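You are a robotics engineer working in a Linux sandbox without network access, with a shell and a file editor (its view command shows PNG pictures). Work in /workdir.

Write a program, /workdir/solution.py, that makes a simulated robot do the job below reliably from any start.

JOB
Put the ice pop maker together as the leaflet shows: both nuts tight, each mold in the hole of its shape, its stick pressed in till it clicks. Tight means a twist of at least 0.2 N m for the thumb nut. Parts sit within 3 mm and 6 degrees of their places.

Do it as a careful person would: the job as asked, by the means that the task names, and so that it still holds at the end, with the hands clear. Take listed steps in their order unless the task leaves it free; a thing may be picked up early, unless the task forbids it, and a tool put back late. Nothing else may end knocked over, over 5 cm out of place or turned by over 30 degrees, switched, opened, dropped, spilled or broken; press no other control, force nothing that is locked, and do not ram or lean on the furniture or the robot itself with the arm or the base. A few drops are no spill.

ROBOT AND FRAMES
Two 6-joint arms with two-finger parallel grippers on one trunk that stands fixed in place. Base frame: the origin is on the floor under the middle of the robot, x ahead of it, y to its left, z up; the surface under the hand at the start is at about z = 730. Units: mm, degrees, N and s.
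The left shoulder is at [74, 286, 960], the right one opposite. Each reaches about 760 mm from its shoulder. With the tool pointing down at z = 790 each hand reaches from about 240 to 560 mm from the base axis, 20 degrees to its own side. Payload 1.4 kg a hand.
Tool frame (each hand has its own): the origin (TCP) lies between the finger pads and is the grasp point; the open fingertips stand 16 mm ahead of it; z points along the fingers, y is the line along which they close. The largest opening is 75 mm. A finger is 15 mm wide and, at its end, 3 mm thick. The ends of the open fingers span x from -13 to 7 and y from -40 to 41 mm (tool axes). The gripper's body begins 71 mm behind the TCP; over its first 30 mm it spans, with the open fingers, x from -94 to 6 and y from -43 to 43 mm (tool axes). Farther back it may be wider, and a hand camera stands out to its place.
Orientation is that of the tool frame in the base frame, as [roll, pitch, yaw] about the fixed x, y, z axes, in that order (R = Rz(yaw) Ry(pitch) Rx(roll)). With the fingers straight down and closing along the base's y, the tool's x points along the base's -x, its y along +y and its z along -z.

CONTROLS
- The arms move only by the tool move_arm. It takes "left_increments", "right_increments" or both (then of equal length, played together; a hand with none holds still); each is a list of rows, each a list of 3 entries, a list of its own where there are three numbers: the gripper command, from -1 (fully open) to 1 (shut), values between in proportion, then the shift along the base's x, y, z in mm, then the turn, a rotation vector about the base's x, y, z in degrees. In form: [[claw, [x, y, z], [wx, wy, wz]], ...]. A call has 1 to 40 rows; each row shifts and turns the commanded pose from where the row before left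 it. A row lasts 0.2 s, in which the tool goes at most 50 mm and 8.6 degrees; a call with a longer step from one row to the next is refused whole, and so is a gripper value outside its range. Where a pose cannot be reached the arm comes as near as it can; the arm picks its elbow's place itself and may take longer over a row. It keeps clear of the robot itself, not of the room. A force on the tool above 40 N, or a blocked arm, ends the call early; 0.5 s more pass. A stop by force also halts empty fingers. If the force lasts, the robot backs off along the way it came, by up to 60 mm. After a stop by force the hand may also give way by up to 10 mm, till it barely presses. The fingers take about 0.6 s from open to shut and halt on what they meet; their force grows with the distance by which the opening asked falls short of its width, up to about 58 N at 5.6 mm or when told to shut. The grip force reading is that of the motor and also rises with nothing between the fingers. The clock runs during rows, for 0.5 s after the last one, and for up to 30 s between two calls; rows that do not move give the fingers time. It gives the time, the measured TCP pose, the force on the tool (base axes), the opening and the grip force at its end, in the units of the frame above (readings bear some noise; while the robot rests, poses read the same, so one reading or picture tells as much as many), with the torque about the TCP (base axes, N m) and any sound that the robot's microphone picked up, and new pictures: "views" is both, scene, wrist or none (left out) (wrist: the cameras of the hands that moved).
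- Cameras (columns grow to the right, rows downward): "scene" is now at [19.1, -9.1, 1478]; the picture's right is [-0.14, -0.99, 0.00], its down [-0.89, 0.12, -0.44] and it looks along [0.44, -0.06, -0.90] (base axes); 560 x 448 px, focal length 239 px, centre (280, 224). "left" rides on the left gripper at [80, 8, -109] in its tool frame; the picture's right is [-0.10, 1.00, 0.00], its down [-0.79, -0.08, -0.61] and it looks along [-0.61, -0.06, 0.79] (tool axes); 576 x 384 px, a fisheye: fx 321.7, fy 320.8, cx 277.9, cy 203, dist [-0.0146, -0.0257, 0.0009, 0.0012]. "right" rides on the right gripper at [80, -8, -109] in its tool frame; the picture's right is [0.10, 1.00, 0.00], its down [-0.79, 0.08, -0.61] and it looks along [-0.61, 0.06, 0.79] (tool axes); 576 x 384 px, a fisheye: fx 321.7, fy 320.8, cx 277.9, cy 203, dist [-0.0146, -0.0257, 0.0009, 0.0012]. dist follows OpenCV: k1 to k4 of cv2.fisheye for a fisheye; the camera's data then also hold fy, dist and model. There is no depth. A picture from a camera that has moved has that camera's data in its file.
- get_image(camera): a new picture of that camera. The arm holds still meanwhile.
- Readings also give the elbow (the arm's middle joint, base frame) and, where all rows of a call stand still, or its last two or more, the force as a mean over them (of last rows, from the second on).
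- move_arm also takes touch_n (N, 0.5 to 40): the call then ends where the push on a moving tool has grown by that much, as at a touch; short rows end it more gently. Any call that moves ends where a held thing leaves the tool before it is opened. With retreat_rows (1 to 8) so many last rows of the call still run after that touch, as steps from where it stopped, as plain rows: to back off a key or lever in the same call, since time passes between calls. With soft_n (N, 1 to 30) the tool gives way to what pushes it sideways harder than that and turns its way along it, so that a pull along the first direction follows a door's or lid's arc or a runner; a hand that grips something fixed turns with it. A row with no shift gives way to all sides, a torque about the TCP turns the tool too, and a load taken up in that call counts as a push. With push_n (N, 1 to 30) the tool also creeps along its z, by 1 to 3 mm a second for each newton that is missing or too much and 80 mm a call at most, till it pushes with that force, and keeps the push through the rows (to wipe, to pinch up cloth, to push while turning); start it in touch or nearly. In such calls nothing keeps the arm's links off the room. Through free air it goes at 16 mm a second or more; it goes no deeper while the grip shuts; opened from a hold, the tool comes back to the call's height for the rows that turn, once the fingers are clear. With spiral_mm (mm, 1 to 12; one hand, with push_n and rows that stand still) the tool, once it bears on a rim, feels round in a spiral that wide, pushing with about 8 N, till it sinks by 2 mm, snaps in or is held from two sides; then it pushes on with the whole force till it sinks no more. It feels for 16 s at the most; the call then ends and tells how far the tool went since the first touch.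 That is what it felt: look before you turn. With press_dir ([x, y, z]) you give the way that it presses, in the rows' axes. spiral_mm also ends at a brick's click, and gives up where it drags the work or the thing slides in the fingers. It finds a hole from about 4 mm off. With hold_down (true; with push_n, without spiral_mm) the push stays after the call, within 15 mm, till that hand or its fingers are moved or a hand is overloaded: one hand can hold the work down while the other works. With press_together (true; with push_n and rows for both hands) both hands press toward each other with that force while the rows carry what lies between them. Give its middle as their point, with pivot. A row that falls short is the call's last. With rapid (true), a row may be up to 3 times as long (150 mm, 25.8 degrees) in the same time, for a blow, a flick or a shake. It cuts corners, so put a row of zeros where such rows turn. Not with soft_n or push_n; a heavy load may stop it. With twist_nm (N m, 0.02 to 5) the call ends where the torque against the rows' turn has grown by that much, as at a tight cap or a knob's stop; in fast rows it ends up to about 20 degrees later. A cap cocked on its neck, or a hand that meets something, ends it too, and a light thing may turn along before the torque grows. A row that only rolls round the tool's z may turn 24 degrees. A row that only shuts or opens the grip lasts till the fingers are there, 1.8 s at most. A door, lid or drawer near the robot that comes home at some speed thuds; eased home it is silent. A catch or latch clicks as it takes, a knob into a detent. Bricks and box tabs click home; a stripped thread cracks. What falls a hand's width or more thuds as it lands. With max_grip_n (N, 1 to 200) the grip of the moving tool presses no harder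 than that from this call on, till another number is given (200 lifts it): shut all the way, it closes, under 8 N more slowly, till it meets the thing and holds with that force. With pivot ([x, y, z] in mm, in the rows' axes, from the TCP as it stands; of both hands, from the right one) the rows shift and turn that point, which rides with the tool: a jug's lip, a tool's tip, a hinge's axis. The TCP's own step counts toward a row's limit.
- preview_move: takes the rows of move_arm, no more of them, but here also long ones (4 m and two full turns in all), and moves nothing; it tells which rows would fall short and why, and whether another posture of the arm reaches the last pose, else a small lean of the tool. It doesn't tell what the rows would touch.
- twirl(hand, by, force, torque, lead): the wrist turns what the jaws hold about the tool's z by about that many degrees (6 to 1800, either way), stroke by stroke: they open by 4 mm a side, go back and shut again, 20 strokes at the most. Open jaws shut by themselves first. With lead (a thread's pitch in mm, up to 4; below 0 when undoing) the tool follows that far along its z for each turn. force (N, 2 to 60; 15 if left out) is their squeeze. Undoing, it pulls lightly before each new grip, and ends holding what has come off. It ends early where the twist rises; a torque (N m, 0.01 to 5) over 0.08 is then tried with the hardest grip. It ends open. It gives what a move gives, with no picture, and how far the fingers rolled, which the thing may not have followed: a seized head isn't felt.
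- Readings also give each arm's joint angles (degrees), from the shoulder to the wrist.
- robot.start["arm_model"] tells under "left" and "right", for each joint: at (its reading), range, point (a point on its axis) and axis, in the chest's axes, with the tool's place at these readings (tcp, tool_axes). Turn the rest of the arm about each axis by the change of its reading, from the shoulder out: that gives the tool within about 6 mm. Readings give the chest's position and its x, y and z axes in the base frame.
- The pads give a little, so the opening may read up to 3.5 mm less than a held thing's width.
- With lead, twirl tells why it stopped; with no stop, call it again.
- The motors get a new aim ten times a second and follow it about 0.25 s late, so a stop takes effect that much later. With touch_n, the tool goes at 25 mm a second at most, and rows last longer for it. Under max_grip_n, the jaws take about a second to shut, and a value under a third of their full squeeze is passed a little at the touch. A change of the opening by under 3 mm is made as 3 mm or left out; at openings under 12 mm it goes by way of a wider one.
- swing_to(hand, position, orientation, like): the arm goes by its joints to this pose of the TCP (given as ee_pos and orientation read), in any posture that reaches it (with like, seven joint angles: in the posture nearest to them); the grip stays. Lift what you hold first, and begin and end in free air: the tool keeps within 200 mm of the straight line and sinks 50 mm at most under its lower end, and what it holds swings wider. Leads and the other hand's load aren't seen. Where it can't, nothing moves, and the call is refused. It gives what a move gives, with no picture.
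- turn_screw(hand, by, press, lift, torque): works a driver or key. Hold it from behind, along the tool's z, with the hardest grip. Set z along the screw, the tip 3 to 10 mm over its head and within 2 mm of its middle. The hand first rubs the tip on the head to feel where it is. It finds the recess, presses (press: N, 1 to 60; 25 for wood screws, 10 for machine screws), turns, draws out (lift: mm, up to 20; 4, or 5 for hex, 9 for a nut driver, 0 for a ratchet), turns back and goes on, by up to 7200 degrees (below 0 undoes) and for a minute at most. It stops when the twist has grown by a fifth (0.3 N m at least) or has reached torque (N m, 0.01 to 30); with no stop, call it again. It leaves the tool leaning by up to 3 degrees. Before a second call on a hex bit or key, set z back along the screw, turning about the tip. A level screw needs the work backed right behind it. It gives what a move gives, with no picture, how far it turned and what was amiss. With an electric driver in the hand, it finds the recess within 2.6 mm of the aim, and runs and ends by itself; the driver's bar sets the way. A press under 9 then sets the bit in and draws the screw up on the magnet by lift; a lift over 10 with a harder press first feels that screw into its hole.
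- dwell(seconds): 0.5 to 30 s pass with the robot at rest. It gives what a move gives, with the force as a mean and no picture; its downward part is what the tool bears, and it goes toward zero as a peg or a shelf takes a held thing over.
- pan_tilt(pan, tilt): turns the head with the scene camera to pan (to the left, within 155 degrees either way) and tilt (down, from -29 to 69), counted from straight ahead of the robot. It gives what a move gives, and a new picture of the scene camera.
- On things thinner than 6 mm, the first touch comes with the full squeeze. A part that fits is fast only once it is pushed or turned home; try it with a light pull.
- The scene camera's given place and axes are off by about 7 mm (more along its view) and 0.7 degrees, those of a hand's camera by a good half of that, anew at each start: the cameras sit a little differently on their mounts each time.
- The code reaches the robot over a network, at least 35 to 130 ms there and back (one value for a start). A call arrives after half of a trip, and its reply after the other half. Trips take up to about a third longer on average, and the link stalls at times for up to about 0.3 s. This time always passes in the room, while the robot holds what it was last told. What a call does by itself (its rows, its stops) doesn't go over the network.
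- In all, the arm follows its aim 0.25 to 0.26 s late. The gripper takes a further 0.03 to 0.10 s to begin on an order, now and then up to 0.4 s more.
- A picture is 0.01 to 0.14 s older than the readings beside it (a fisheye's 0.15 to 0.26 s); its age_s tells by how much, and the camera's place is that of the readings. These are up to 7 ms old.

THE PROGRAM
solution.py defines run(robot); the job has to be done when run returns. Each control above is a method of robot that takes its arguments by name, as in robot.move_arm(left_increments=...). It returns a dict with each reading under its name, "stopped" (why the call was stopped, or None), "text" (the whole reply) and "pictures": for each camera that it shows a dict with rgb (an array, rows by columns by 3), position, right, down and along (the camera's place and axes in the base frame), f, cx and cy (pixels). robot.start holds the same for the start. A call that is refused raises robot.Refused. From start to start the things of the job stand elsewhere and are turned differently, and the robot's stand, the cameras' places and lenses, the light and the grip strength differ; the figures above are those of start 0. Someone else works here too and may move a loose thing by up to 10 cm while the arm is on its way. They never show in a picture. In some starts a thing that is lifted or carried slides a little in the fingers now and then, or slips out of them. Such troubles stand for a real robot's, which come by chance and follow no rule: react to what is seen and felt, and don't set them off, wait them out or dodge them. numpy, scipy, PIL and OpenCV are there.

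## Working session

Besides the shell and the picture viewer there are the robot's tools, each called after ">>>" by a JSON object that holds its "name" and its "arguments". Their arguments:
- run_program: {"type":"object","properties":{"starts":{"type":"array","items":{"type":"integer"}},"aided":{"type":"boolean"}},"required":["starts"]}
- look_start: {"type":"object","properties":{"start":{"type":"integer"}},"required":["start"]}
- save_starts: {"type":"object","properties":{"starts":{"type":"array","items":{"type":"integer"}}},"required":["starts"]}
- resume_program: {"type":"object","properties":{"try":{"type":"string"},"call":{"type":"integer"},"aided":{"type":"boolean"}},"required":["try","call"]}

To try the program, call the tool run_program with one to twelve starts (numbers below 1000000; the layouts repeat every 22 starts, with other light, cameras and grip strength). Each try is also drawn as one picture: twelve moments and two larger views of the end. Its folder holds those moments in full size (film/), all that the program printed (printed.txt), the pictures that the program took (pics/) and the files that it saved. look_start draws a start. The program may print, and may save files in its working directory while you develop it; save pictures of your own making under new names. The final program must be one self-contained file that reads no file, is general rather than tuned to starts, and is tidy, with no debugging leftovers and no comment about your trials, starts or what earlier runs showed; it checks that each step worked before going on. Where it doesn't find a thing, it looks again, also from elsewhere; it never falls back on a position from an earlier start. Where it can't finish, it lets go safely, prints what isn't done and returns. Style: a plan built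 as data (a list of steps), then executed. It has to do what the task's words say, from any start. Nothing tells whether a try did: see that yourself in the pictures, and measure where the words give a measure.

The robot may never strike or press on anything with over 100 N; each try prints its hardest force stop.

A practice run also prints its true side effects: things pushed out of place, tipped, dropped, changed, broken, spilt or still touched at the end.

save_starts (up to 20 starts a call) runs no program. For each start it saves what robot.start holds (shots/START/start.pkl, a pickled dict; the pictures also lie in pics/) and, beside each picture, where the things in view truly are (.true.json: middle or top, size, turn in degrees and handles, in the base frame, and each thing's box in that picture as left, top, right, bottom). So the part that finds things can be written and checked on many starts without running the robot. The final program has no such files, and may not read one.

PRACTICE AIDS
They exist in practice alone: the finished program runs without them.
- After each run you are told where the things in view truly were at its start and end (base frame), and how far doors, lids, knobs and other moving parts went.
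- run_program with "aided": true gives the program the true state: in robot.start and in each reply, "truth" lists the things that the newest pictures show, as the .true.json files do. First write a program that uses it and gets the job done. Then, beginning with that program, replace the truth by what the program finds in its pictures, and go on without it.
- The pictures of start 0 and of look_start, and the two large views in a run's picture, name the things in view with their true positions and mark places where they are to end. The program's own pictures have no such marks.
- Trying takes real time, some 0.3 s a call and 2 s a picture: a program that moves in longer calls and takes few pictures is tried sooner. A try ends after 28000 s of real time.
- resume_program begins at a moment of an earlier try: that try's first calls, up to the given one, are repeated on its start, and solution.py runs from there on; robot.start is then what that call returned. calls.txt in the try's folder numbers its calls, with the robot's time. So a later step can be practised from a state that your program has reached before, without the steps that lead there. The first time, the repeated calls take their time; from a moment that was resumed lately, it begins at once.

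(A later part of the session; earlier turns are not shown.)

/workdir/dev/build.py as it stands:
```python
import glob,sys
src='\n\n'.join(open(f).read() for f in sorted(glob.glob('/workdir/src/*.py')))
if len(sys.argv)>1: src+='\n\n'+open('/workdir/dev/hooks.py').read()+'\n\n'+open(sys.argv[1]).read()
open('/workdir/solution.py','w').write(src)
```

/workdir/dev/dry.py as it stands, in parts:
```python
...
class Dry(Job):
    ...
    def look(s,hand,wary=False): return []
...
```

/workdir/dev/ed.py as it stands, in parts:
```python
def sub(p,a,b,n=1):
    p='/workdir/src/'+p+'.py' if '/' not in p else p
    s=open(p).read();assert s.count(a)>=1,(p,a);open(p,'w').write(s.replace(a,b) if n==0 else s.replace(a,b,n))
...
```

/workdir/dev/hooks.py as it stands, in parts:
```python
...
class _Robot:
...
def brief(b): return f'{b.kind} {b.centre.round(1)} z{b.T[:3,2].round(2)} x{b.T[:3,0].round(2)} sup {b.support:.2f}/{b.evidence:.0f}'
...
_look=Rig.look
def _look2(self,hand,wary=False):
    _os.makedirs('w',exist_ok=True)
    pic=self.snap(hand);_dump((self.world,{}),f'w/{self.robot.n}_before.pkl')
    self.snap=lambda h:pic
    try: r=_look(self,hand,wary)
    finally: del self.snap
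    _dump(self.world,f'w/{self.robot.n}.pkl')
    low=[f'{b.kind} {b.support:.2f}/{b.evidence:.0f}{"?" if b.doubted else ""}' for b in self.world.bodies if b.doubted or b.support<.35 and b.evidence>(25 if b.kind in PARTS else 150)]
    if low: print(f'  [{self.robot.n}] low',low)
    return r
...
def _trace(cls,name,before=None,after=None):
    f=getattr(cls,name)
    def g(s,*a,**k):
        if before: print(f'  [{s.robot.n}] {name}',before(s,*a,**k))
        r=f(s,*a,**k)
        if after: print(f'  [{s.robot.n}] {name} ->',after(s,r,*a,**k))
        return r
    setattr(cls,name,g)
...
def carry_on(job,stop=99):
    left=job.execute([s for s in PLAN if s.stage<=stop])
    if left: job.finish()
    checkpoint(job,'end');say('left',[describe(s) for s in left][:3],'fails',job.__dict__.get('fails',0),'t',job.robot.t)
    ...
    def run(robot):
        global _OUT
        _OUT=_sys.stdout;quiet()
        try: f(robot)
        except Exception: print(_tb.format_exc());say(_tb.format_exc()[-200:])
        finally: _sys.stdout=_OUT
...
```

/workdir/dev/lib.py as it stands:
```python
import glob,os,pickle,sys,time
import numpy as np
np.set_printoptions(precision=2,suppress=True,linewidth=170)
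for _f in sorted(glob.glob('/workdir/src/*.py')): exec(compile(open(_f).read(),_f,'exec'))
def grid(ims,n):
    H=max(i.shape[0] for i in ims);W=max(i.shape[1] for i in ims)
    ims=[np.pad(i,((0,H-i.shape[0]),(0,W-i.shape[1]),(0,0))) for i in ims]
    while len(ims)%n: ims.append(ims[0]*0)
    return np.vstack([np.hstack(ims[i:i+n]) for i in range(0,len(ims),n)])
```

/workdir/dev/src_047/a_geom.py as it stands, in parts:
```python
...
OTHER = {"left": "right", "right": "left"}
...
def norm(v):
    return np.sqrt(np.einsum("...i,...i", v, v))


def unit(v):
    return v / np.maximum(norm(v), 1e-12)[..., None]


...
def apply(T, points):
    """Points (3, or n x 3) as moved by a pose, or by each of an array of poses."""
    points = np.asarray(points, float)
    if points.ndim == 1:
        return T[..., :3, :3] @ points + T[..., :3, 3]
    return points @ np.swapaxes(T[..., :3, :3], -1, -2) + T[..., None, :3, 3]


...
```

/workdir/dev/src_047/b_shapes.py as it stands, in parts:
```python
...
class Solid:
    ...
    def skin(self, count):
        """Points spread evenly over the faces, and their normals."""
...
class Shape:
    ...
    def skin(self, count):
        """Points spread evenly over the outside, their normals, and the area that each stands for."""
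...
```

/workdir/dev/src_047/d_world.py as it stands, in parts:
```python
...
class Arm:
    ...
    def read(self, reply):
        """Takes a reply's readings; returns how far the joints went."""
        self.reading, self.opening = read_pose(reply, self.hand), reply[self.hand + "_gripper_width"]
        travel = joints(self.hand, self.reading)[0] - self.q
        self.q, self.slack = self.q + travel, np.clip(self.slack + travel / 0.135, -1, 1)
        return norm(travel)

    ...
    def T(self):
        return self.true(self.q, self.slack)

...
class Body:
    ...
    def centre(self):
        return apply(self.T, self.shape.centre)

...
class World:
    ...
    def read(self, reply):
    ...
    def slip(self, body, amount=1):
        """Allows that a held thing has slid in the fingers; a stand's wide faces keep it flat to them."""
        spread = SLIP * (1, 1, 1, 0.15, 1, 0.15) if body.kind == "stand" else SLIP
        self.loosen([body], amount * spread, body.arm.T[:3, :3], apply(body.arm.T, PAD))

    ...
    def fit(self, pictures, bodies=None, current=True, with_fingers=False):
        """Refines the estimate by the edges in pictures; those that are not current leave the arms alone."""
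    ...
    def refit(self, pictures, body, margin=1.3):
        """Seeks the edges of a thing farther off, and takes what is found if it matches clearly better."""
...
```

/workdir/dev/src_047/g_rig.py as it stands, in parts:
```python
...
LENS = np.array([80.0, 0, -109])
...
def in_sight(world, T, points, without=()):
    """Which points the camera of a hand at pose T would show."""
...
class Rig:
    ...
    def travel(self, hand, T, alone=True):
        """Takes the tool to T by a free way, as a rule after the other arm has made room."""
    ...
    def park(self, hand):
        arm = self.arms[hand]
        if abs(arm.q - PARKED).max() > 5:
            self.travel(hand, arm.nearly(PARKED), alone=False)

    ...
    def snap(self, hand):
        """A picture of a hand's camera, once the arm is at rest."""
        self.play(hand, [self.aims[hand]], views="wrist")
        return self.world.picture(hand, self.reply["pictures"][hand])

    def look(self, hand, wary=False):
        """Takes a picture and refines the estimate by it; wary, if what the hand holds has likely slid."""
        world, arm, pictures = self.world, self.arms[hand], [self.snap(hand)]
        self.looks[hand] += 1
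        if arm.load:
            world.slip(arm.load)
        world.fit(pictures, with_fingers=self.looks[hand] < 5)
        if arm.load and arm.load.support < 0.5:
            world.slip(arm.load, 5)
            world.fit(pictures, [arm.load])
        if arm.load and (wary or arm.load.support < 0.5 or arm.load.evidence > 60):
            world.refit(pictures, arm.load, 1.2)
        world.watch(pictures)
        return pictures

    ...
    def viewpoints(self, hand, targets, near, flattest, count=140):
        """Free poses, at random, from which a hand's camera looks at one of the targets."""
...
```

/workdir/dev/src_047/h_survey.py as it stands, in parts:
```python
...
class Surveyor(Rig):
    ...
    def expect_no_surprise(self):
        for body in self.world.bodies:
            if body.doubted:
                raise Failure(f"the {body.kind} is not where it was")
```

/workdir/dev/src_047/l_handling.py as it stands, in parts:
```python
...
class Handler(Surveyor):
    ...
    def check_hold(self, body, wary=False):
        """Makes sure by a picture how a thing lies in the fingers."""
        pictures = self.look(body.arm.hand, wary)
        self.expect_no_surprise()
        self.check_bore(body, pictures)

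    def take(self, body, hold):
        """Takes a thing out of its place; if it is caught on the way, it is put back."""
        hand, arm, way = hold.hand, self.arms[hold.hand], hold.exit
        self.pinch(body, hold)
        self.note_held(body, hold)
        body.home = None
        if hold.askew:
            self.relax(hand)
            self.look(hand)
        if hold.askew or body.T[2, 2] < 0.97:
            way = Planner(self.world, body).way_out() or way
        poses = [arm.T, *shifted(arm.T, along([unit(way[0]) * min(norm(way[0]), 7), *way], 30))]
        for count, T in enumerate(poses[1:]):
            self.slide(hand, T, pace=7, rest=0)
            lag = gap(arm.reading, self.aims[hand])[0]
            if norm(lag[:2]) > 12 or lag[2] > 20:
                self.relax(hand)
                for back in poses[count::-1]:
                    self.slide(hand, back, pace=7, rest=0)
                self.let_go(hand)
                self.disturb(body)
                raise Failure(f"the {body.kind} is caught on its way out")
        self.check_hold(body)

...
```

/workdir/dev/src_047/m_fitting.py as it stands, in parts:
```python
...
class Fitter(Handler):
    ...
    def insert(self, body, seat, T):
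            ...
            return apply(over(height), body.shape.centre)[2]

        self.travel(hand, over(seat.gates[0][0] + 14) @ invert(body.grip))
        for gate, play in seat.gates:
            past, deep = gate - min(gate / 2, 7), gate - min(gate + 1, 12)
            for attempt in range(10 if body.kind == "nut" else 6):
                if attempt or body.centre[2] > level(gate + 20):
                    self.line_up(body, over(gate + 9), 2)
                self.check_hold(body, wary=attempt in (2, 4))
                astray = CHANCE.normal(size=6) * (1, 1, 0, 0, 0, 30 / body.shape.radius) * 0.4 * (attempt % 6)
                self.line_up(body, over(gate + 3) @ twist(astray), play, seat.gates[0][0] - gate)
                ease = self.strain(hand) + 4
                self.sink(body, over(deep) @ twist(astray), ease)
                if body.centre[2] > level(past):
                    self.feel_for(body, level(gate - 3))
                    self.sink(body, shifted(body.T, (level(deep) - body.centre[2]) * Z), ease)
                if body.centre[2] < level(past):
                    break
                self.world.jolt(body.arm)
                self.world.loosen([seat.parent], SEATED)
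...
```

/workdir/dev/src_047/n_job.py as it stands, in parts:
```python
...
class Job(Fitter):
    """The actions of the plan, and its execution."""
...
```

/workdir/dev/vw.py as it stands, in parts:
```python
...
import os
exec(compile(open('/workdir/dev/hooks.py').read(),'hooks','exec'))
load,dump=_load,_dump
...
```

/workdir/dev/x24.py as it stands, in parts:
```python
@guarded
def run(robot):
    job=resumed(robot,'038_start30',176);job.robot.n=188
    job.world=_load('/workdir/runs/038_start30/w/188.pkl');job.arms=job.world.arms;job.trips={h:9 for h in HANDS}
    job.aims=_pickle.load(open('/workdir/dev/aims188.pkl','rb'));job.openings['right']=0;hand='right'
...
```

```bash
cd /workdir/dev
PYTHONPATH=. python3 - <<'EOF'
from ed import *
sub('g_rig','''    def look(self, hand, wary=False):
        """Takes a picture and refines the estimate by it; wary, if what the hand holds has likely slid."""
        world, arm, pictures = self.world, self.arms[hand], [self.snap(hand)]
        self.looks[hand] += 1
        if arm.load:
            world.slip(arm.load)
        world.fit(pictures, with_fingers=self.looks[hand] < 5)
        if arm.load and arm.load.support < 0.5:
            world.slip(arm.load, 5)
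            world.fit(pictures, [arm.load])
        if arm.load and (wary or arm.load.support < 0.5 or arm.load.evidence > 60):
            world.refit(pictures, arm.load, 1.2)
''','''    def look(self, hand, wary=False, load=None):
        """Takes a picture and refines the estimate by it; wary, if a load, as a rule its own, has likely slid."""
        world, pictures, load = self.world, [self.snap(hand)], load or self.arms[hand].load
        self.looks[hand] += 1
        if load:
            world.slip(load)
        world.fit(pictures, with_fingers=self.looks[hand] < 5)
        if load and load.support < 0.5:
            world.slip(load, 5)
            world.fit(pictures, [load])
        if load and (wary or load.support < 0.5 or load.evidence > 60):
            world.refit(pictures, load, 1.2)
''')
sub('l_handling','''    def take(self, body, hold):
''','''    def witness(self, body):
        """Lets the free hand look at a held thing from the side, since its own hand sees it only end-on."""
        hand, points = OTHER[body.arm.hand], apply(body.T, body.shape.skin(120)[0])
        poses = self.viewpoints(hand, body.centre[None], 190, 70)
        if len(poses) and not self.arms[hand].load:
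            eyes, seen = apply(poses, LENS) - body.centre, [in_sight(self.world, T, points).mean() for T in poses]
            worth = seen * (unit(eyes) @ body.arm.T[:3, 1]) ** 2 * np.minimum(250 / norm(eyes), 1)
            with contextlib.suppress(NoWay):
                self.travel(hand, poses[worth.argmax()], alone=False)
                self.world.slip(body, 3)
                self.look(hand, wary=True, load=body)
            self.park(hand)
            self.expect_no_surprise()

    def take(self, body, hold):
''')
sub('m_fitting','''                self.check_hold(body, wary=attempt in (2, 4))
''','''                self.check_hold(body, wary=attempt in (2, 4))
                if body.kind == "stand" and attempt % 2 == 0:
                    self.witness(body)
''')
s=open('hooks.py').read()
s=s.replace("def _look2(self,hand,wary=False):","def _look2(self,hand,wary=False,load=None):").replace("r=_look(self,hand,wary)","r=_look(self,hand,wary,load)")
s+="_trace(Job,'witness',lambda s,b:brief(b),lambda s,r,b:brief(b))\n"
open('hooks.py','w').write(s)
open('x25.py','w').write("@guarded\ndef run(robot):\n    carry_on(Job(_Robot(robot)),3)\n")
EOF
cat dry.py; grep -n "def expect_no_surprise" -A8 ../src/h_survey.py
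```

```text
# dry.py N...: the whole plan on a surveyed world with a kinematic robot and no pictures
from vw import *
import vw,io,contextlib
from vw import _hold,_tilt
class Fake:
    class Refused(Exception): pass
    def __init__(s,w):
        s.w=w;s.T={h:w.arms[h].reading for h in HANDS};s.op={h:75. for h in HANDS};s.n=0;s.t=0;s.width={h:0 for h in HANDS};s.start=s.reply()
    def reply(s,**k):
        o=dict(stopped=None,time=s.t,**k)
        for h in HANDS:
            o[h+'_ee_pos']=s.T[h][:3,3].tolist();o[h+'_orientation']=Rotation.from_matrix(s.T[h][:3,:3]).as_euler('xyz',degrees=True).tolist();o[h+'_gripper_width']=s.op[h];o[h+'_torque']=[0,0,.4];o[h+'_wrist_force']=[0,0,0]
        return o
    def move_arm(s,**k):
        s.n+=1;s.t+=.6
        for h in [h for h in HANDS if h+'_increments' in k]:
            for c,d,w in k[h+'_increments']:
                m=3 if k.get('rapid') else 1
                if norm(d)>50*m or norm(w)>8.6*m: raise s.Refused('long row')
                T=pose(turn(w)@s.T[h][:3,:3],s.T[h][:3,3]+d);s.t+=.2;s.op[h]=max((1-c)*37.5,s.width[h] if c>.99 else 0)
                if joints(h,T)[1]<-8: print('   OUT OF REACH',joints(h,T)[0].round());return s.reply(**{'out of reach':1})
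                s.T[h]=T
        return s.reply()
vw.FRICTION[:]=0
class Dry(Job):
    def __init__(s,w):
        s.robot=Fake(w);s.reply=s.robot.start;s.world=w;s.arms=w.arms;s.aims={h:a.reading for h,a in w.arms.items()};s.openings={h:75 for h in HANDS};s.looks={h:9 for h in HANDS};s.trips={h:9 for h in HANDS};s.notes=[]
    def look(s,hand,wary=False): return []
    def confirm(s,body,hand): pass
    def review(s):
        for b in s.world.bodies: b.doubted=False
    def nudge(s,b,h): s.notes.append(f'N{h.hand[0]}c{h.cost:.1f}');super().nudge(b,h)
    def survey(s,*_): pass
    def scan(s,*a,**k): return []
    def pinch(s,b,h):
        s.robot.width[h.hand]=h.width;s.notes.append(f'{h.hand[0]}w{h.width:.0f}t{_tilt(b.T@h.T)}c{h.cost:.1f}{"A" if h.askew else ""}');super().pinch(b,h)
    def put_down(s,b,T): s.notes.append('shelf');super().put_down(b,T);b.T=T
    def hand_over(s,b,l): s.notes.append('over');super().hand_over(b,l)
    def set_in(s,b,seat,T):
        hand=b.arm.hand;s.notes.append(f'>{seat.parent.kind[:4]} t{_tilt(seat.parent.T@T@invert(b.grip))}');s.insert(b,seat,T);s.slide(hand,seat.parent.T@T@invert(b.grip));s.let_go(hand);b.T=shifted(seat.parent.T@T,23*Z*bool(seat.force and os.environ.get('STUCK')))
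    def drive(s,b,hand,depth,pushes):
        if not b.arm: b.clicked=True
        else: s.slide(hand,shifted(s.arms[hand].T,-min(depth,misfit(b,seat_of(s.world,b.kind,min(s.world.all('flat mold'),key=lambda m:norm(m.centre-b.centre)).home))[1])*Z))
        return 20
    def pressing(s,*a):
        r=super().pressing(*a);s.notes.append(f'P{r[0][0]}t{_tilt(a[0].T@r[1])}');return r
    def screw_down(s,nut,seat,hand):
        s.notes.append(f'sweep{len(sweep(s.world,hand,seat.parent))}');s.let_go(hand);nut.T=seat.parent.T@pose(at=NUT_ENDS*Z);return .4
    def attempt(s,step,count):
        s.notes=[];t=time.time();buf=io.StringIO()
        with contextlib.redirect_stdout(buf): r=vw._attempt(s,step,count)
        bad=[l for l in buf.getvalue().split('\n') if l and not l.startswith(('  [','The '))]
        line=f'{describe(step)}: {" ".join(s.notes)}'+(f' ({time.time()-t:.0f}s)' if time.time()-t>15 else '')
        costs=[float(x.split("c")[1].strip("A")) for x in s.notes if x[1]=='w' and 'c' in x]
        if VERBOSE or bad or max(costs+[0])>6: print(' ',line,'|',[b.split(': ')[-1][:60] for b in bad][:2] or '',flush=True)
        if not r and os.environ.get('DUMP'): dump(s.world,f'/tmp/fail{s.name}_{describe(step).replace(" ","_")}.pkl')
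        return r
import vw as _v
VERBOSE=os.environ.get('V');_v.ATTEMPTS=int(os.environ.get('A',3))
if __name__=='__main__':
  for n in sys.argv[1:]:
    w=load(f'worlds/{n}.pkl');job=Dry(w);job.name=n;job.done=[];t=time.time();print('layout',n,flush=True)
    left=job.execute(PLAN);print('  LEFT',[describe(s) for s in left][:6],f'cpu {time.time()-t:.0f} sim {job.robot.t:.0f}',flush=True)
174:    def expect_no_surprise(self):
175-        for body in self.world.bodies:
176-            if body.doubted:
177-                raise Failure(f"the {body.kind} is not where it was")
```

```bash
cd /workdir/dev; export OMP_NUM_THREADS=1 OPENBLAS_NUM_THREADS=1; sed -i 's/def look(s,hand,wary=False): return \[\]/def look(s,hand,wary=False,load=None): print("  [LOOK",hand,apply(s.arms[hand].T,LENS).round(),load.centre.round(),file=sys.__stdout__) if load else 0;return []/; s/left=job.execute(PLAN)/left=job.execute([p for p in PLAN if p.stage<=int(os.environ.get("STOP",99))])/' dry.py; head -12 vw.py | cut -c1-200; (V=1 STOP=3 timeout 200 python3 dry.py 19 2 &  V=1 STOP=3 timeout 200 python3 dry.py 0 5; wait) 2>&1 | cut -c1-200
```

```text
exec(open("/workdir/dev/lib.py").read())
import os
exec(compile(open('/workdir/dev/hooks.py').read(),'hooks','exec'))
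load,dump=_load,_dump
def oldlog(run):
    L=pickle.load(open(f'/workdir/runs/{run}/log.pkl','rb'))
    for i in range(1,len(L)):
        for k,v in L[i-1][2].items():
            if k!='pictures': L[i][2].setdefault(k,v)
    return [l[2] for l in L]
def folder(run): return sorted(glob.glob(f'/workdir/runs/{run}'))[-1]
def log(run):
layout 0
  survey:  | 
layout 19
  survey:  | 
  draw near base:  | 
  draw near base: rw21t15c3.7 | 
  stand up sticks:  | 
  [LOOK left [330. 412. 940.] [439. 116. 823.]
  place left stand: rw12t30c0.1 >base t30 | 
  [LOOK left [407. 142. 924.] [ 439. -120.  823.]
  place right stand: rw12t15c0.0 >base t15 | 
  LEFT [] cpu 17 sim 96
layout 2
  survey:  | 
  draw near base: rw21t0c3.7 | 
  stand up sticks:  | 
  stand up sticks:  (27s) | 
  [LOOK left [376. 358. 948.] [419.  55. 823.]
  place left stand: rw12t15c0.0 >base t15 | 
  [LOOK left [306. 329. 987.] [439.  64. 823.]
  place left stand: rw12t30c0.1 >base t30 | 
  [LOOK left [362.  52. 918.] [ 419. -181.  823.]
  place right stand: rw12t15c0.1 >base t15 | 
  LEFT [] cpu 14 sim 96
  [LOOK left [414.  76. 915.] [ 439. -172.  823.]
  place right stand: rw12t15c0.0 >base t15 | 
  LEFT [] cpu 33 sim 82
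layout 5
  survey:  | 
  draw near base:  | 
  stand up sticks:  | 
  [LOOK left [355. 319. 954.] [439. 104. 823.]
  place left stand: rw12t30c0.1 >base t30 | 
  [LOOK left [528. 116. 922.] [ 438. -132.  823.]
  place right stand: rw12t15c0.0 >base t15 | 
  LEFT [] cpu 5 sim 75
```

```bash
cd /workdir; python3 dev/build.py /workdir/dev/x25.py; python3 -c "import ast;ast.parse(open('solution.py').read())"
```

```text
(no output)
```

>>> {"name": "run_program", "arguments": {"starts": [58,212,107,101,201,203,65,54], "aided": true}}

```text
start 58: the program ran to its end; ended at 446 s after 193 calls; force stops 0; side effects: none; picture: runs/048_start58/film.png
truly, at the start (base frame, mm): freezer base middle [490.0, 35.0, 747.0], turned -90.0 degrees; end stand middle [440.0, -350.0, 782.0], turned -90.0 degrees; end stand middle [535.0, -350.0, 782.0], turned -90.0 degrees; mold plate middle [440.0, 410.0, 761.0], turned 0.0 degrees; round mold middle [350.0, 300.0, 782.0], turned 0.0 degrees; round mold middle [350.0, 238.0, 782.0], turned 0.0 degrees; square mold middle [440.0, 300.0, 782.0], turned 0.0 degrees; square mold middle [440.0, 238.0, 782.0], turned 0.0 degrees; flat mold middle [530.0, 300.0, 782.0], turned 0.0 degrees; flat mold middle [530.0, 238.0, 782.0], turned 0.0 degrees; thumb nut middle [365.0, -320.0, 747.0], turned -90.0 degrees; thumb nut middle [297.0, -347.0, 747.0], turned 44.0 degrees; round pop stick middle [299.0, -229.0, 762.0], turned 80.0 degrees; round pop stick middle [436.0, -185.0, 762.0], turned -70.0 degrees; square pop stick middle [515.0, -255.0, 800.0], turned -90.0 degrees; square pop stick middle [276.0, -115.0, 753.0], turned 123.0 degrees
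truly, at the end (base frame, mm): freezer base middle [447.0, 33.0, 747.0], turned -90.0 degrees; end stand middle [447.0, -85.0, 794.0], turned -90.0 degrees; end stand middle [447.0, 151.0, 794.0], turned -90.0 degrees; mold plate middle [440.0, 410.0, 761.0], turned 0.0 degrees; round mold middle [350.0, 300.0, 782.0], turned 0.0 degrees; round mold middle [350.0, 238.0, 782.0], turned 0.0 degrees; square mold middle [440.0, 300.0, 782.0], turned 0.0 degrees; square mold middle [440.0, 238.0, 782.0], turned 0.0 degrees; flat mold middle [530.0, 300.0, 782.0], turned 0.0 degrees; flat mold middle [530.0, 238.0, 782.0], turned 0.0 degrees; thumb nut middle [365.0, -320.0, 747.0], turned -90.0 degrees; thumb nut middle [297.0, -347.0, 747.0], turned 44.0 degrees; round pop stick middle [299.0, -229.0, 762.0], turned 80.0 degrees; round pop stick middle [364.0, -254.0, 800.0], turned 180.0 degrees; square pop stick middle [515.0, -255.0, 800.0], turned -90.0 degrees; square pop stick middle [276.0, -115.0, 753.0], turned 123.0 degrees
left [] fails 0 t 446.1

start 212: the program ran to its end; ended at 525 s after 233 calls; force stops 0; side effects: none; picture: runs/048_start212/film.png
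truly, at the start (base frame, mm): freezer base middle [490.0, 35.0, 747.0], turned -90.0 degrees; end stand middle [440.0, -350.0, 782.0], turned -90.0 degrees; end stand middle [535.0, -350.0, 782.0], turned -90.0 degrees; mold plate middle [440.0, 410.0, 761.0], turned 0.0 degrees; round mold middle [350.0, 300.0, 782.0], turned 0.0 degrees; round mold middle [350.0, 238.0, 782.0], turned 0.0 degrees; square mold middle [440.0, 300.0, 782.0], turned 0.0 degrees; square mold middle [440.0, 238.0, 782.0], turned 0.0 degrees; flat mold middle [530.0, 300.0, 782.0], turned 0.0 degrees; flat mold middle [530.0, 238.0, 782.0], turned 0.0 degrees; thumb nut middle [365.0, -320.0, 747.0], turned -90.0 degrees; thumb nut middle [297.0, -347.0, 747.0], turned 44.0 degrees; round pop stick middle [299.0, -229.0, 762.0], turned 80.0 degrees; round pop stick middle [436.0, -185.0, 762.0], turned -70.0 degrees; square pop stick middle [515.0, -255.0, 800.0], turned -90.0 degrees; square pop stick middle [276.0, -115.0, 753.0], turned 123.0 degrees
truly, at the end (base frame, mm): freezer base middle [444.0, 33.0, 747.0], turned -90.0 degrees; end stand middle [444.0, -86.0, 794.0], turned -90.0 degrees; end stand middle [445.0, 151.0, 794.0], turned -90.0 degrees; mold plate middle [440.0, 410.0, 761.0], turned 0.0 degrees; round mold middle [350.0, 300.0, 782.0], turned 0.0 degrees; round mold middle [350.0, 238.0, 782.0], turned 0.0 degrees; square mold middle [440.0, 300.0, 782.0], turned 0.0 degrees; square mold middle [440.0, 238.0, 782.0], turned 0.0 degrees; flat mold middle [530.0, 300.0, 782.0], turned 0.0 degrees; flat mold middle [530.0, 238.0, 782.0], turned 0.0 degrees; thumb nut middle [365.0, -320.0, 747.0], turned -90.0 degrees; thumb nut middle [297.0, -347.0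, 747.0], turned 44.0 degrees; round pop stick middle [299.0, -229.0, 762.0], turned 80.0 degrees; round pop stick middle [366.0, -257.0, 800.0], turned 121.0 degrees; square pop stick middle [515.0, -255.0, 800.0], turned -90.0 degrees; square pop stick middle [276.0, -115.0, 753.0], turned 123.0 degrees
left [] fails 0 t 525.1

start 107: the program ran to its end; ended at 314 s after 133 calls; force stops 0; side effects: none; picture: runs/048_start107/film.png
truly, at the start (base frame, mm): freezer base middle [540.0, -15.0, 747.0], turned -90.0 degrees; end stand middle [490.0, -400.0, 782.0], turned -90.0 degrees; end stand middle [585.0, -400.0, 782.0], turned -90.0 degrees; mold plate middle [490.0, 360.0, 761.0], turned 0.0 degrees; round mold middle [400.0, 250.0, 782.0], turned 0.0 degrees; round mold middle [362.0, 187.0, 782.0], turned -98.0 degrees; square mold middle [490.0, 250.0, 782.0], turned 0.0 degrees; square mold middle [490.0, 188.0, 782.0], turned 0.0 degrees; flat mold middle [580.0, 250.0, 782.0], turned 0.0 degrees; flat mold middle [580.0, 188.0, 782.0], turned 0.0 degrees; thumb nut middle [422.0, -421.0, 747.0], turned 78.0 degrees; thumb nut middle [334.0, -254.0, 744.0], turned -161.0 degrees; round pop stick middle [490.0, -230.0, 800.0], turned -90.0 degrees; round pop stick middle [445.0, -357.0, 762.0], turned -112.0 degrees; square pop stick middle [565.0, -305.0, 800.0], turned -90.0 degrees; square pop stick middle [360.0, -205.0, 760.0], turned -92.0 degrees
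truly, at the end (base frame, mm): freezer base middle [450.0, -15.0, 747.0], turned -90.0 degrees; end stand middle [450.0, -132.0, 794.0], turned -89.0 degrees; end stand middle [449.0, 104.0, 794.0], turned -90.0 degrees; mold plate middle [490.0, 360.0, 761.0], turned 0.0 degrees; round mold middle [400.0, 250.0, 782.0], turned 0.0 degrees; round mold middle [362.0, 187.0, 782.0], turned -98.0 degrees; square mold middle [490.0, 250.0, 782.0], turned 0.0 degrees; square mold middle [490.0, 188.0, 782.0], turned 0.0 degrees; flat mold middle [580.0, 250.0, 782.0], turned 0.0 degrees; flat mold middle [580.0, 188.0, 782.0], turned 0.0 degrees; thumb nut middle [422.0, -421.0, 747.0], turned 78.0 degrees; thumb nut middle [334.0, -254.0, 744.0], turned -161.0 degrees; round pop stick middle [490.0, -230.0, 800.0], turned -90.0 degrees; round pop stick middle [445.0, -357.0, 762.0], turned -112.0 degrees; square pop stick middle [565.0, -305.0, 800.0], turned -90.0 degrees; square pop stick middle [360.0, -205.0, 760.0], turned -92.0 degrees
left [] fails 0 t 313.7

start 101: the program ran to its end; ended at 614 s after 298 calls; force stops 0; side effects: none; picture: runs/048_start101/film.png
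truly, at the start (base frame, mm): freezer base middle [540.0, -65.0, 747.0], turned -90.0 degrees; end stand middle [490.0, -450.0, 782.0], turned -90.0 degrees; end stand middle [585.0, -450.0, 782.0], turned -90.0 degrees; mold plate middle [487.0, 313.0, 761.0], turned 0.0 degrees; round mold middle [398.0, 202.0, 782.0], turned 0.0 degrees; round mold middle [423.0, 130.0, 782.0], turned -105.0 degrees; square mold middle [488.0, 203.0, 782.0], turned 0.0 degrees; square mold middle [488.0, 141.0, 782.0], turned 0.0 degrees; flat mold middle [578.0, 203.0, 782.0], turned 0.0 degrees; flat mold middle [578.0, 141.0, 782.0], turned 0.0 degrees; thumb nut middle [376.0, -408.0, 747.0], turned -139.0 degrees; thumb nut middle [427.0, -479.0, 747.0], turned 95.0 degrees; round pop stick middle [490.0, -280.0, 800.0], turned -90.0 degrees; round pop stick middle [294.0, -244.0, 754.0], turned -166.0 degrees; square pop stick middle [565.0, -355.0, 800.0], turned -90.0 degrees; square pop stick middle [315.0, -313.0, 753.0], turned 154.0 degrees
truly, at the end (base frame, mm): freezer base middle [445.0, -59.0, 747.0], turned -88.0 degrees; end stand middle [449.0, -177.0, 794.0], turned -87.0 degrees; end stand middle [440.0, 59.0, 794.0], turned -87.0 degrees; mold plate middle [487.0, 313.0, 761.0], turned 0.0 degrees; round mold middle [398.0, 202.0, 782.0], turned 0.0 degrees; round mold middle [423.0, 130.0, 782.0], turned -105.0 degrees; square mold middle [488.0, 203.0, 782.0], turned 0.0 degrees; square mold middle [488.0, 141.0, 782.0], turned 0.0 degrees; flat mold middle [578.0, 203.0, 782.0], turned 0.0 degrees; flat mold middle [578.0, 141.0, 782.0], turned 0.0 degrees; thumb nut middle [376.0, -408.0, 747.0], turned -139.0 degrees; thumb nut middle [427.0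, -479.0, 747.0], turned 95.0 degrees; round pop stick middle [490.0, -280.0, 800.0], turned -90.0 degrees; round pop stick middle [294.0, -244.0, 754.0], turned -166.0 degrees; square pop stick middle [565.0, -355.0, 800.0], turned -90.0 degrees; square pop stick middle [315.0, -313.0, 753.0], turned 154.0 degrees
left [] fails 2 t 613.5

start 201: the program ran to its end; ended at 460 s after 202 calls; force stops 0; side effects: none; picture: runs/048_start201/film.png
truly, at the start (base frame, mm): freezer base middle [562.0, -61.0, 747.0], turned -88.0 degrees; end stand middle [540.0, -450.0, 782.0], turned -90.0 degrees; end stand middle [635.0, -450.0, 782.0], turned -90.0 degrees; mold plate middle [540.0, 310.0, 761.0], turned 0.0 degrees; round mold middle [450.0, 200.0, 782.0], turned 0.0 degrees; round mold middle [427.0, 118.0, 782.0], turned -92.0 degrees; square mold middle [540.0, 200.0, 782.0], turned 0.0 degrees; square mold middle [540.0, 138.0, 782.0], turned 0.0 degrees; flat mold middle [630.0, 200.0, 782.0], turned 0.0 degrees; flat mold middle [630.0, 138.0, 782.0], turned 0.0 degrees; thumb nut middle [383.0, -475.0, 744.0], turned 150.0 degrees; thumb nut middle [414.0, -338.0, 747.0], turned 18.0 degrees; round pop stick middle [470.0, -440.0, 762.0], turned 83.0 degrees; round pop stick middle [465.0, -355.0, 800.0], turned -90.0 degrees; square pop stick middle [615.0, -355.0, 800.0], turned -90.0 degrees; square pop stick middle [358.0, -275.0, 753.0], turned 175.0 degrees
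truly, at the end (base frame, mm): freezer base middle [435.0, -68.0, 747.0], turned -100.0 degrees; end stand middle [454.0, 48.0, 794.0], turned -100.0 degrees; end stand middle [415.0, -185.0, 794.0], turned -100.0 degrees; mold plate middle [540.0, 310.0, 761.0], turned 0.0 degrees; round mold middle [450.0, 200.0, 782.0], turned 0.0 degrees; round mold middle [427.0, 118.0, 782.0], turned -92.0 degrees; square mold middle [540.0, 200.0, 782.0], turned 0.0 degrees; square mold middle [540.0, 138.0, 782.0], turned 0.0 degrees; flat mold middle [630.0, 200.0, 782.0], turned 0.0 degrees; flat mold middle [630.0, 138.0, 782.0], turned 0.0 degrees; thumb nut middle [383.0, -475.0, 744.0], turned 150.0 degrees; thumb nut middle [414.0, -338.0, 747.0], turned 18.0 degrees; round pop stick middle [471.0, -440.0, 762.0], turned 84.0 degrees; round pop stick middle [465.0, -355.0, 800.0], turned -90.0 degrees; square pop stick middle [615.0, -355.0, 800.0], turned -90.0 degrees; square pop stick middle [358.0, -275.0, 753.0], turned 175.0 degrees
left [] fails 0 t 459.6

start 203: the program ran to its end; ended at 203 s after 96 calls; force stops 0; side effects: none; picture: runs/048_start203/film.png
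truly, at the start (base frame, mm): freezer base middle [440.0, -15.0, 747.0], turned -90.0 degrees; end stand middle [390.0, -400.0, 782.0], turned -90.0 degrees; end stand middle [485.0, -400.0, 782.0], turned -90.0 degrees; mold plate middle [390.0, 360.0, 761.0], turned 0.0 degrees; round mold middle [300.0, 250.0, 782.0], turned 0.0 degrees; round mold middle [294.0, 167.0, 782.0], turned 41.0 degrees; square mold middle [390.0, 250.0, 782.0], turned 0.0 degrees; square mold middle [370.0, 166.0, 782.0], turned 11.0 degrees; flat mold middle [480.0, 250.0, 782.0], turned 0.0 degrees; flat mold middle [480.0, 188.0, 782.0], turned 0.0 degrees; thumb nut middle [235.0, -310.0, 744.0], turned -105.0 degrees; thumb nut middle [239.0, -371.0, 745.0], turned -49.0 degrees; round pop stick middle [390.0, -230.0, 800.0], turned -90.0 degrees; round pop stick middle [328.0, -446.0, 762.0], turned -63.0 degrees; square pop stick middle [465.0, -305.0, 800.0], turned -90.0 degrees; square pop stick middle [315.0, -230.0, 800.0], turned -90.0 degrees
truly, at the end (base frame, mm): freezer base middle [440.0, -15.0, 747.0], turned -90.0 degrees; end stand middle [440.0, -133.0, 794.0], turned -90.0 degrees; end stand middle [440.0, 103.0, 794.0], turned -90.0 degrees; mold plate middle [390.0, 360.0, 761.0], turned 0.0 degrees; round mold middle [300.0, 250.0, 782.0], turned 0.0 degrees; round mold middle [294.0, 167.0, 782.0], turned 41.0 degrees; square mold middle [390.0, 250.0, 782.0], turned 0.0 degrees; square mold middle [370.0, 166.0, 782.0], turned 11.0 degrees; flat mold middle [480.0, 250.0, 782.0], turned 0.0 degrees; flat mold middle [480.0, 188.0, 782.0], turned 0.0 degrees; thumb nut middle [235.0, -310.0, 744.0], turned -105.0 degrees; thumb nut middle [239.0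, -371.0, 745.0], turned -49.0 degrees; round pop stick middle [390.0, -230.0, 800.0], turned -90.0 degrees; round pop stick middle [328.0, -446.0, 762.0], turned -63.0 degrees; square pop stick middle [465.0, -305.0, 800.0], turned -90.0 degrees; square pop stick middle [315.0, -230.0, 800.0], turned -90.0 degrees
left [] fails 0 t 203.0

start 65: the program ran to its end; ended at 755 s after 340 calls; force stops 0; side effects: none; picture: runs/048_start65/film.png
truly, at the start (base frame, mm): freezer base middle [440.0, -115.0, 747.0], turned -90.0 degrees; end stand middle [379.0, -502.0, 782.0], turned -91.0 degrees; end stand middle [474.0, -504.0, 782.0], turned -91.0 degrees; mold plate middle [390.0, 260.0, 761.0], turned 0.0 degrees; round mold middle [300.0, 150.0, 782.0], turned 0.0 degrees; round mold middle [328.0, 68.0, 782.0], turned -13.0 degrees; square mold middle [390.0, 150.0, 782.0], turned 0.0 degrees; square mold middle [390.0, 88.0, 782.0], turned 0.0 degrees; flat mold middle [480.0, 150.0, 782.0], turned 0.0 degrees; flat mold middle [480.0, 88.0, 782.0], turned 0.0 degrees; thumb nut middle [222.0, -304.0, 743.0], turned -99.0 degrees; thumb nut middle [276.0, -500.0, 747.0], turned 83.0 degrees; round pop stick middle [381.0, -332.0, 800.0], turned -91.0 degrees; round pop stick middle [244.0, -427.0, 762.0], turned 145.0 degrees; square pop stick middle [455.0, -409.0, 800.0], turned -91.0 degrees; square pop stick middle [306.0, -331.0, 800.0], turned -91.0 degrees
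truly, at the end (base frame, mm): freezer base middle [415.0, -111.0, 747.0], turned -86.0 degrees; end stand middle [422.0, -229.0, 794.0], turned -86.0 degrees; end stand middle [407.0, 7.0, 794.0], turned -87.0 degrees; mold plate middle [390.0, 260.0, 761.0], turned 0.0 degrees; round mold middle [300.0, 150.0, 782.0], turned 0.0 degrees; round mold middle [281.0, 94.0, 782.0], turned -13.0 degrees; square mold middle [390.0, 150.0, 782.0], turned 0.0 degrees; square mold middle [390.0, 88.0, 782.0], turned 0.0 degrees; flat mold middle [480.0, 150.0, 782.0], turned 0.0 degrees; flat mold middle [480.0, 88.0, 782.0], turned 0.0 degrees; thumb nut middle [222.0, -304.0, 743.0], turned -99.0 degrees; round pop stick middle [381.0, -332.0, 800.0], turned -91.0 degrees; round pop stick middle [244.0, -427.0, 762.0], turned 145.0 degrees; square pop stick middle [455.0, -409.0, 800.0], turned -91.0 degrees; square pop stick middle [306.0, -331.0, 800.0], turned -91.0 degrees; flat pop stick middle [456.0, -334.0, 800.0], turned -91.0 degrees
left [] fails 3 t 755.3

start 54: the program ran to its end; ended at 230 s after 94 calls; force stops 0; side effects: none; picture: runs/048_start54/film.png
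truly, at the start (base frame, mm): freezer base middle [440.0, -65.0, 747.0], turned -90.0 degrees; end stand middle [390.0, -450.0, 782.0], turned -90.0 degrees; end stand middle [485.0, -450.0, 782.0], turned -90.0 degrees; mold plate middle [390.0, 310.0, 761.0], turned 0.0 degrees; round mold middle [300.0, 200.0, 782.0], turned 0.0 degrees; round mold middle [300.0, 138.0, 782.0], turned 0.0 degrees; square mold middle [390.0, 200.0, 782.0], turned 0.0 degrees; square mold middle [390.0, 138.0, 782.0], turned 0.0 degrees; flat mold middle [480.0, 200.0, 782.0], turned 0.0 degrees; flat mold middle [480.0, 138.0, 782.0], turned 0.0 degrees; thumb nut middle [260.0, -410.0, 747.0], turned 58.0 degrees; thumb nut middle [324.0, -456.0, 747.0], turned 147.0 degrees; round pop stick middle [390.0, -280.0, 800.0], turned -90.0 degrees; round pop stick middle [315.0, -355.0, 800.0], turned -90.0 degrees; square pop stick middle [467.0, -402.0, 760.0], turned -32.0 degrees; square pop stick middle [315.0, -280.0, 800.0], turned -90.0 degrees
truly, at the end (base frame, mm): freezer base middle [435.0, -63.0, 747.0], turned -88.0 degrees; end stand middle [431.0, 55.0, 794.0], turned -88.0 degrees; end stand middle [440.0, -181.0, 794.0], turned -88.0 degrees; mold plate middle [390.0, 310.0, 761.0], turned 0.0 degrees; round mold middle [300.0, 200.0, 782.0], turned 0.0 degrees; round mold middle [300.0, 138.0, 782.0], turned 0.0 degrees; square mold middle [390.0, 200.0, 782.0], turned 0.0 degrees; square mold middle [390.0, 138.0, 782.0], turned 0.0 degrees; flat mold middle [480.0, 200.0, 782.0], turned 0.0 degrees; flat mold middle [480.0, 138.0, 782.0], turned 0.0 degrees; thumb nut middle [260.0, -410.0, 747.0], turned 58.0 degrees; thumb nut middle [324.0, -456.0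, 747.0], turned 147.0 degrees; round pop stick middle [390.0, -280.0, 800.0], turned -90.0 degrees; round pop stick middle [315.0, -355.0, 800.0], turned -90.0 degrees; square pop stick middle [467.0, -402.0, 760.0], turned -32.0 degrees; square pop stick middle [315.0, -280.0, 800.0], turned -90.0 degrees
left [] fails 0 t 230.0
```

```bash
cd /workdir; for s in 58 212 107 101 201 203 65 54; do echo == $s; awk '/place left stand #0/{f=1} f' runs/048_start$s/out.txt | grep -v "pinch ->\|take ->" | cut -c1-130 | sed 's/z\[.*\] sup/sup/' | head -48; done
```

```text
== 58
== [132] t=334.6 cpu=138 place left stand #0
  [132] pinch stand at [ 535. -345.  781.] right w12 z56 t45 c0.1 exit [ 0.  0. 25.]
  [141] insert t49
  [143] witness stand [446.4 157.1 826.8] sup 0.80/28
  [146] witness -> stand [444.9 156.7 826.4] sup 0.76/56
  [155] feel_for -> -2.0 [-0.4, -0.8, -0.3]
  [156] insert -> [1.2 1.7 0.6]
  [160] set_in -> [ 0.2 -0.6  0.2] sup 0.63/47
== [160] t=388.3 cpu=142 place right stand #0
  [160] pinch stand at [ 440. -345.  781.] right w12 z56 t15 c0.0 exit [ 0.  0. 40.]
  [173] insert t13
  [175] witness stand [446.9 -78.6 825.7] sup 0.75/70
  [178] witness -> stand [446.  -80.  825.3] sup 0.80/77
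  [188] feel_for -> -4.5 [0.1, -1.0, -0.1]
  [189] insert -> [1.6 3.  0.2]
  [193] set_in -> [0.7 0.2 0.2] sup 0.80/79
== [193] t=446.1 cpu=145 end
left [] fails 0 t 446.1
== 212
== [143] t=346.1 cpu=93 place left stand #0
  [143] pinch stand at [ 536. -345.  781.] right w12 z56 t45 c0.1 exit [ 0.  0. 25.]
  [153] insert t44
  [155] witness stand [444.1 154.2 820. ] sup 0.65/44
  [158] witness -> stand [445.4 154.4 817.5] sup 0.86/51
  [168] feel_for -> 2.5 [-3.5, -7.4, -0.5]
  [183] feel_for -> 2.1 [-1.4, -1.6, -0.4]
  [186] witness stand [444.4 153.3 816.3] sup 0.64/45
  [189] witness -> stand [445.8 153.4 814.5] sup 0.69/71
  [198] insert -> [ 0.9 -0.9  0.3]
  [202] set_in -> [ 0.5 -0.7  0.7] sup 0.58/42
== [202] t=466.0 cpu=97 place right stand #0
  [202] pinch stand at [ 441. -345.  781.] right w12 z56 t15 c0.0 exit [ 0.  0. 40.]
  [215] insert t13
  [217] witness stand [443.6 -78.1 826.7] sup 0.75/68
  [220] witness -> stand [443.4 -77.8 822.4] sup 0.60/71
  [227] feel_for -> -4.5 [0.2, 0.4, -0.6]
  [229] insert -> [ 0.8 -2.4  0. ]
  [233] set_in -> [ 0.6 -0.2  0.2] sup 0.76/79
== [233] t=525.1 cpu=100 end
left [] fails 0 t 525.1
== 107
== [65] t=160.2 cpu=43 place left stand #0
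  [65] pinch stand at [ 584. -393.  781.] right w12 z56 t30 c0.1 exit [ 0.  0. 25.]
  [77] insert t29
  [79] witness stand [450.7 109.2 825.1] sup 0.57/64
  [82] witness -> stand [448.3 108.4 824.8] sup 0.79/57
  [92] feel_for -> 2.0 [0.4, 1.3, -0.3]
  [101] feel_for -> -8.2 [1.4, 1.8, -0.3]
  [103] insert -> [ 3.3 -0.4  0.5]
  [107] set_in -> [ 0.9 -0.5  0.6] sup 0.58/78
== [107] t=255.7 cpu=47 place right stand #0
  [107] pinch stand at [ 489. -393.  782.] right w12 z56 t16 c0.0 exit [ 0.  0. 25.]
  [117] insert t11
  [119] witness stand [ 450.7 -126.   823.5] sup 0.71/73
  [122] witness -> stand [ 449.3 -126.3  826. ] sup 0.80/71
  [128] feel_for -> -1.9 [4.3, 1.0, -0.7]
  [129] insert -> [0.8 1.2 0.5]
  [133] set_in -> [0.7 0.  0.2] sup 0.72/80
== [133] t=313.7 cpu=51 end
left [] fails 0 t 313.7
== 101
== [58] t=146.3 cpu=31 place left stand #0
  [58] pinch stand at [ 584. -441.  781.] right w12 z56 t30 c0.1 exit [ 0.  0. 25.]
  [67] insert t26
  [69] witness stand [435.9  67.1 826.9] sup 0.76/73
  [72] witness -> stand [438.3  66.3 823.4] sup 0.36/54
  [81] feel_for -> 0.4 [-0.7, -0.8, 0.0]
  [96] feel_for -> 1.2 [1.6, 0.9, 1.0]
  [101] witness stand [439.6  67.1 817.6] sup 0.79/70
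  [104] witness -> stand [439.3  66.  816.7] sup 0.47/38
  [114] feel_for -> -0.7 [-0.3, -1.8, 1.8]
  [123] feel_for -> -0.1 [-1.1, -0.4, 0.7]
  [127] witness stand [438.9  66.5 814.3] sup 0.73/69
  [129] low ['stand 0.25/42']
  [130] witness -> stand [438.3  66.9 814.5] sup 0.25/42
  [143] feel_for -> -1.1 [1.5, 2.0, 0.0]
  [163] feel_for -> 3.4 [0.6, -0.1, 0.8]
place left stand, attempt 1: the stand does not go in
== [165] t=354.9 cpu=38 place left stand #1
  [165] insert t26
  [167] witness stand [442.1  64.5 826. ] sup 0.77/71
  [170] witness -> stand [439.7  63.9 824.3] sup 0.40/64
  [180] feel_for -> -1.8 [-1.5, -2.0, 0.7]
  [189] feel_for -> -0.6 [-0.5, -1.2, -0.6]
  [194] witness stand [437.9  66.5 815.2] sup 0.76/69
  [197] witness -> stand [438.   66.8 811.7] sup 0.71/45
  [206] feel_for -> 1.6 [1.3, 0.1, 0.8]
  [219] feel_for -> -1.8 [-1.0, -1.9, 1.1]
  [222] witness stand [437.1  66.  814.5] sup 0.78/69
  [225] witness -> stand [435.2  66.2 813.1] sup 0.79/45
  [232] feel_for -> -0.4 [0.4, -0.4, 0.1]
  [248] feel_for -> 3.3 [0.0, 0.4, 0.0]
place left stand, attempt 2: the stand does not go in
== [250] t=516.6 cpu=43 place left stand #2
  [250] insert t28
  [252] witness stand [441.5  64.6 826.9] sup 0.75/75
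  [255] witness -> stand [438.8  63.9 825.2] sup 0.83/46
  [263] insert -> [ 0.7 -0.5  0.1]
  [267] set_in -> [ 0.7 -0.4  0.5] sup 0.69/81
== [267] t=549.9 cpu=44 place right stand #0
  [267] pinch stand at [ 490. -441.  781.] right w12 z56 t16 c0.0 exit [ 0.  0. 25.]
  [280] insert t14
  [282] witness stand [ 448.1 -170.9  821.2] sup 0.79/77
  [285] witness -> stand [ 447.7 -171.3  819.6] sup 0.71/85
  [294] insert -> [ 0.9 -2.   0.2]
  [298] set_in -> [ 0.7 -0.2  0.3] sup 0.77/80
== [298] t=613.5 cpu=49 end
left [] fails 2 t 613.5
== 201
== [137] t=331.8 cpu=113 place left stand #0
  [137] pinch stand at [ 539. -457.  781.] right w12 z56 t30 c0.1 exit [ 0.  0. 25.]
  [146] insert t27
  [148] witness stand [450.3  43.8 817.7] sup 0.84/78
  [151] witness -> stand [449.   43.5 816.5] sup 0.79/43
  [160] feel_for -> -1.8 [-1.1, -0.7, 0.1]
  [172] insert -> [1.1 2.4 0.5]
  [176] set_in -> [ 0.9 -0.2  0.4] sup 0.86/79
== [176] t=400.5 cpu=117 place right stand #0
  [176] pinch stand at [ 634. -457.  781.] right w12 z56 t30 c0.3 exit [ 0.  0. 25.]
  [186] insert t29
  [188] witness stand [ 412.6 -192.2  821.2] sup 0.83/67
  [191] witness -> stand [ 410.4 -191.2  820.3] sup 0.84/82
  [197] feel_for -> -3.9 [1.1, 0.3, -1.1]
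  [198] insert -> [0.5 1.9 0.4]
  [202] set_in -> [ 0.8 -0.2  0.4] sup 0.86/77
== [202] t=459.6 cpu=121 end
left [] fails 0 t 459.6
== 203
== [26] t=55.5 cpu=30 place left stand #0
  [26] pinch stand at [ 485. -403.  782.] right w12 z56 t30 c0.1 exit [ 0.  0. 25.]
  [35] insert t30
  [37] witness stand [435.   98.8 820.2] sup 0.74/66
  [40] witness -> stand [434.3  98.5 820.2] sup 0.86/52
  [49] feel_for -> -2.7 [-0.7, -0.4, -0.4]
  [62] insert -> [0.5 1.6 0.6]
  [66] set_in -> [1.4 1.  1.3] sup 0.65/75
== [66] t=148.4 cpu=34 place right stand #0
  [66] pinch stand at [ 390. -403.  782.] right w12 z56 t15 c0.0 exit [ 0.  0. 45.]
  [77] insert t13
  [79] witness stand [ 442.9 -138.5  826.9] sup 0.74/69
  [82] witness -> stand [ 442.2 -139.5  825.1] sup 0.86/73
  [92] insert -> [ 0.9 -0.7  0.1]
  [96] set_in -> [ 0.6 -0.   0.5] sup 0.74/81
== [96] t=203.0 cpu=37 end
left [] fails 0 t 203.0
== 65
== [39] t=108.2 cpu=45 place left stand #0
  [39] pinch stand at [ 378. -492.  782.] right w12 z56 t16 c0.0 exit [ 0.  0. 25.]
  [49] insert t13
  [51] witness stand [405.3  19.6 823.2] sup 0.59/72
  [54] witness -> stand [402.6  18.4 826.2] sup 0.73/56
  [63] feel_for -> -0.8 [-0.7, -0.6, -1.8]
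  [73] feel_for -> -2.4 [1.2, 0.2, -0.1]
  [78] witness stand [406.8  17.4 816.1] sup 0.66/69
  [81] witness -> stand [407.5  16.9 813.8] sup 0.80/48
  [89] feel_for -> -1.3 [0.5, 0.0, 0.0]
  [100] feel_for -> -0.1 [0.4, 0.1, 4.6]
  [104] witness stand [406.1  15.6 815.4] sup 0.75/69
  [107] witness -> stand [407.2  15.2 814.8] sup 0.75/50
  [116] feel_for -> 1.1 [1.7, 0.9, 2.1]
  [131] feel_for -> 3.2 [0.6, 0.3, 2.4]
place left stand, attempt 1: the stand does not go in
== [133] t=313.1 cpu=53 place left stand #1
  [133] insert t14
  [135] witness stand [404.4  18.2 826.6] sup 0.74/70
  [138] witness -> stand [405.8  17.5 824. ] sup 0.73/55
  [149] feel_for -> 1.8 [1.2, 1.4, 1.7]
  [163] feel_for -> 2.1 [0.8, 0.8, 2.2]
  [167] witness stand [408.1  16.3 817.1] sup 0.72/71
  [170] witness -> stand [406.4  16.3 817.7] sup 0.80/48
  [181] feel_for -> 1.7 [1.7, 0.0, 3.3]
  [193] feel_for -> 0.8 [0.9, 1.7, 2.1]
  [199] witness stand [405.7  16.7 815.3] sup 0.74/71
  [202] witness -> stand [405.   15.7 815.7] sup 0.76/56
  [212] feel_for -> -0.5 [3.5, 1.6, 0.8]
  [227] feel_for -> 1.4 [2.1, 0.5, 1.4]
place left stand, attempt 2: the stand does not go in
== [229] t=508.4 cpu=57 place left stand #2
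  [229] insert t14
  [231] witness stand [408.7  16.4 822.5] sup 0.70/73
  [234] witness -> stand [407.5  16.1 822. ] sup 0.72/54
  [243] feel_for -> 0.6 [2.8, 1.1, 1.7]
  [257] feel_for -> 0.9 [1.5, 1.8, 0.5]
  [261] witness stand [405.3  16.2 816.4] sup 0.72/73
  [263] low ['round mold 0.00/139?']
place left stand, attempt 3: the round mold is not where it was
  [265] find_again round mold [326.5  76.9 782.7] sup 0.00/139
  [270] low ['round mold 0.00/117?']
  [272] low ['round mold 0.09/83?']
  [274] low ['round mold 0.00/123?']
  [277] low ['round mold 0.00/64?']
  [279] low ['round mold 0.01/61?']
  [281] low ['round mold 0.00/72?']
  [281] adopt -> round mold [279.3 102.7 782.2] sup 0.68/401
== 54
== [41] t=115.1 cpu=34 place left stand #0
  [41] pinch stand at [ 389. -450.  781.] right w12 z56 t15 c0.0 exit [ 0.  0. 25.]
  [51] insert t13
  [53] witness stand [430.7  54.4 827. ] sup 0.77/70
  [56] witness -> stand [432.   54.1 824. ] sup 0.78/53
  [65] insert -> [ 0.7 -0.7  0.3]
  [69] set_in -> [ 0.7 -0.2  0.2] sup 0.80/78
== [69] t=178.7 cpu=39 place right stand #0
  [69] pinch stand at [ 484. -450.  781.] right w12 z56 t15 c0.0 exit [ 0.  0. 30.]
  [81] insert t15
  [83] witness stand [ 442.7 -180.9  827. ] sup 0.71/69
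  [86] witness -> stand [ 440.2 -181.1  826.3] sup 0.74/78
  [90] insert -> [ 0.2 -0.7  0.1]
  [94] set_in -> [0.3 0.1 0.1] sup 0.83/77
== [94] t=230.0 cpu=42 end
left [] fails 0 t 230.0
```

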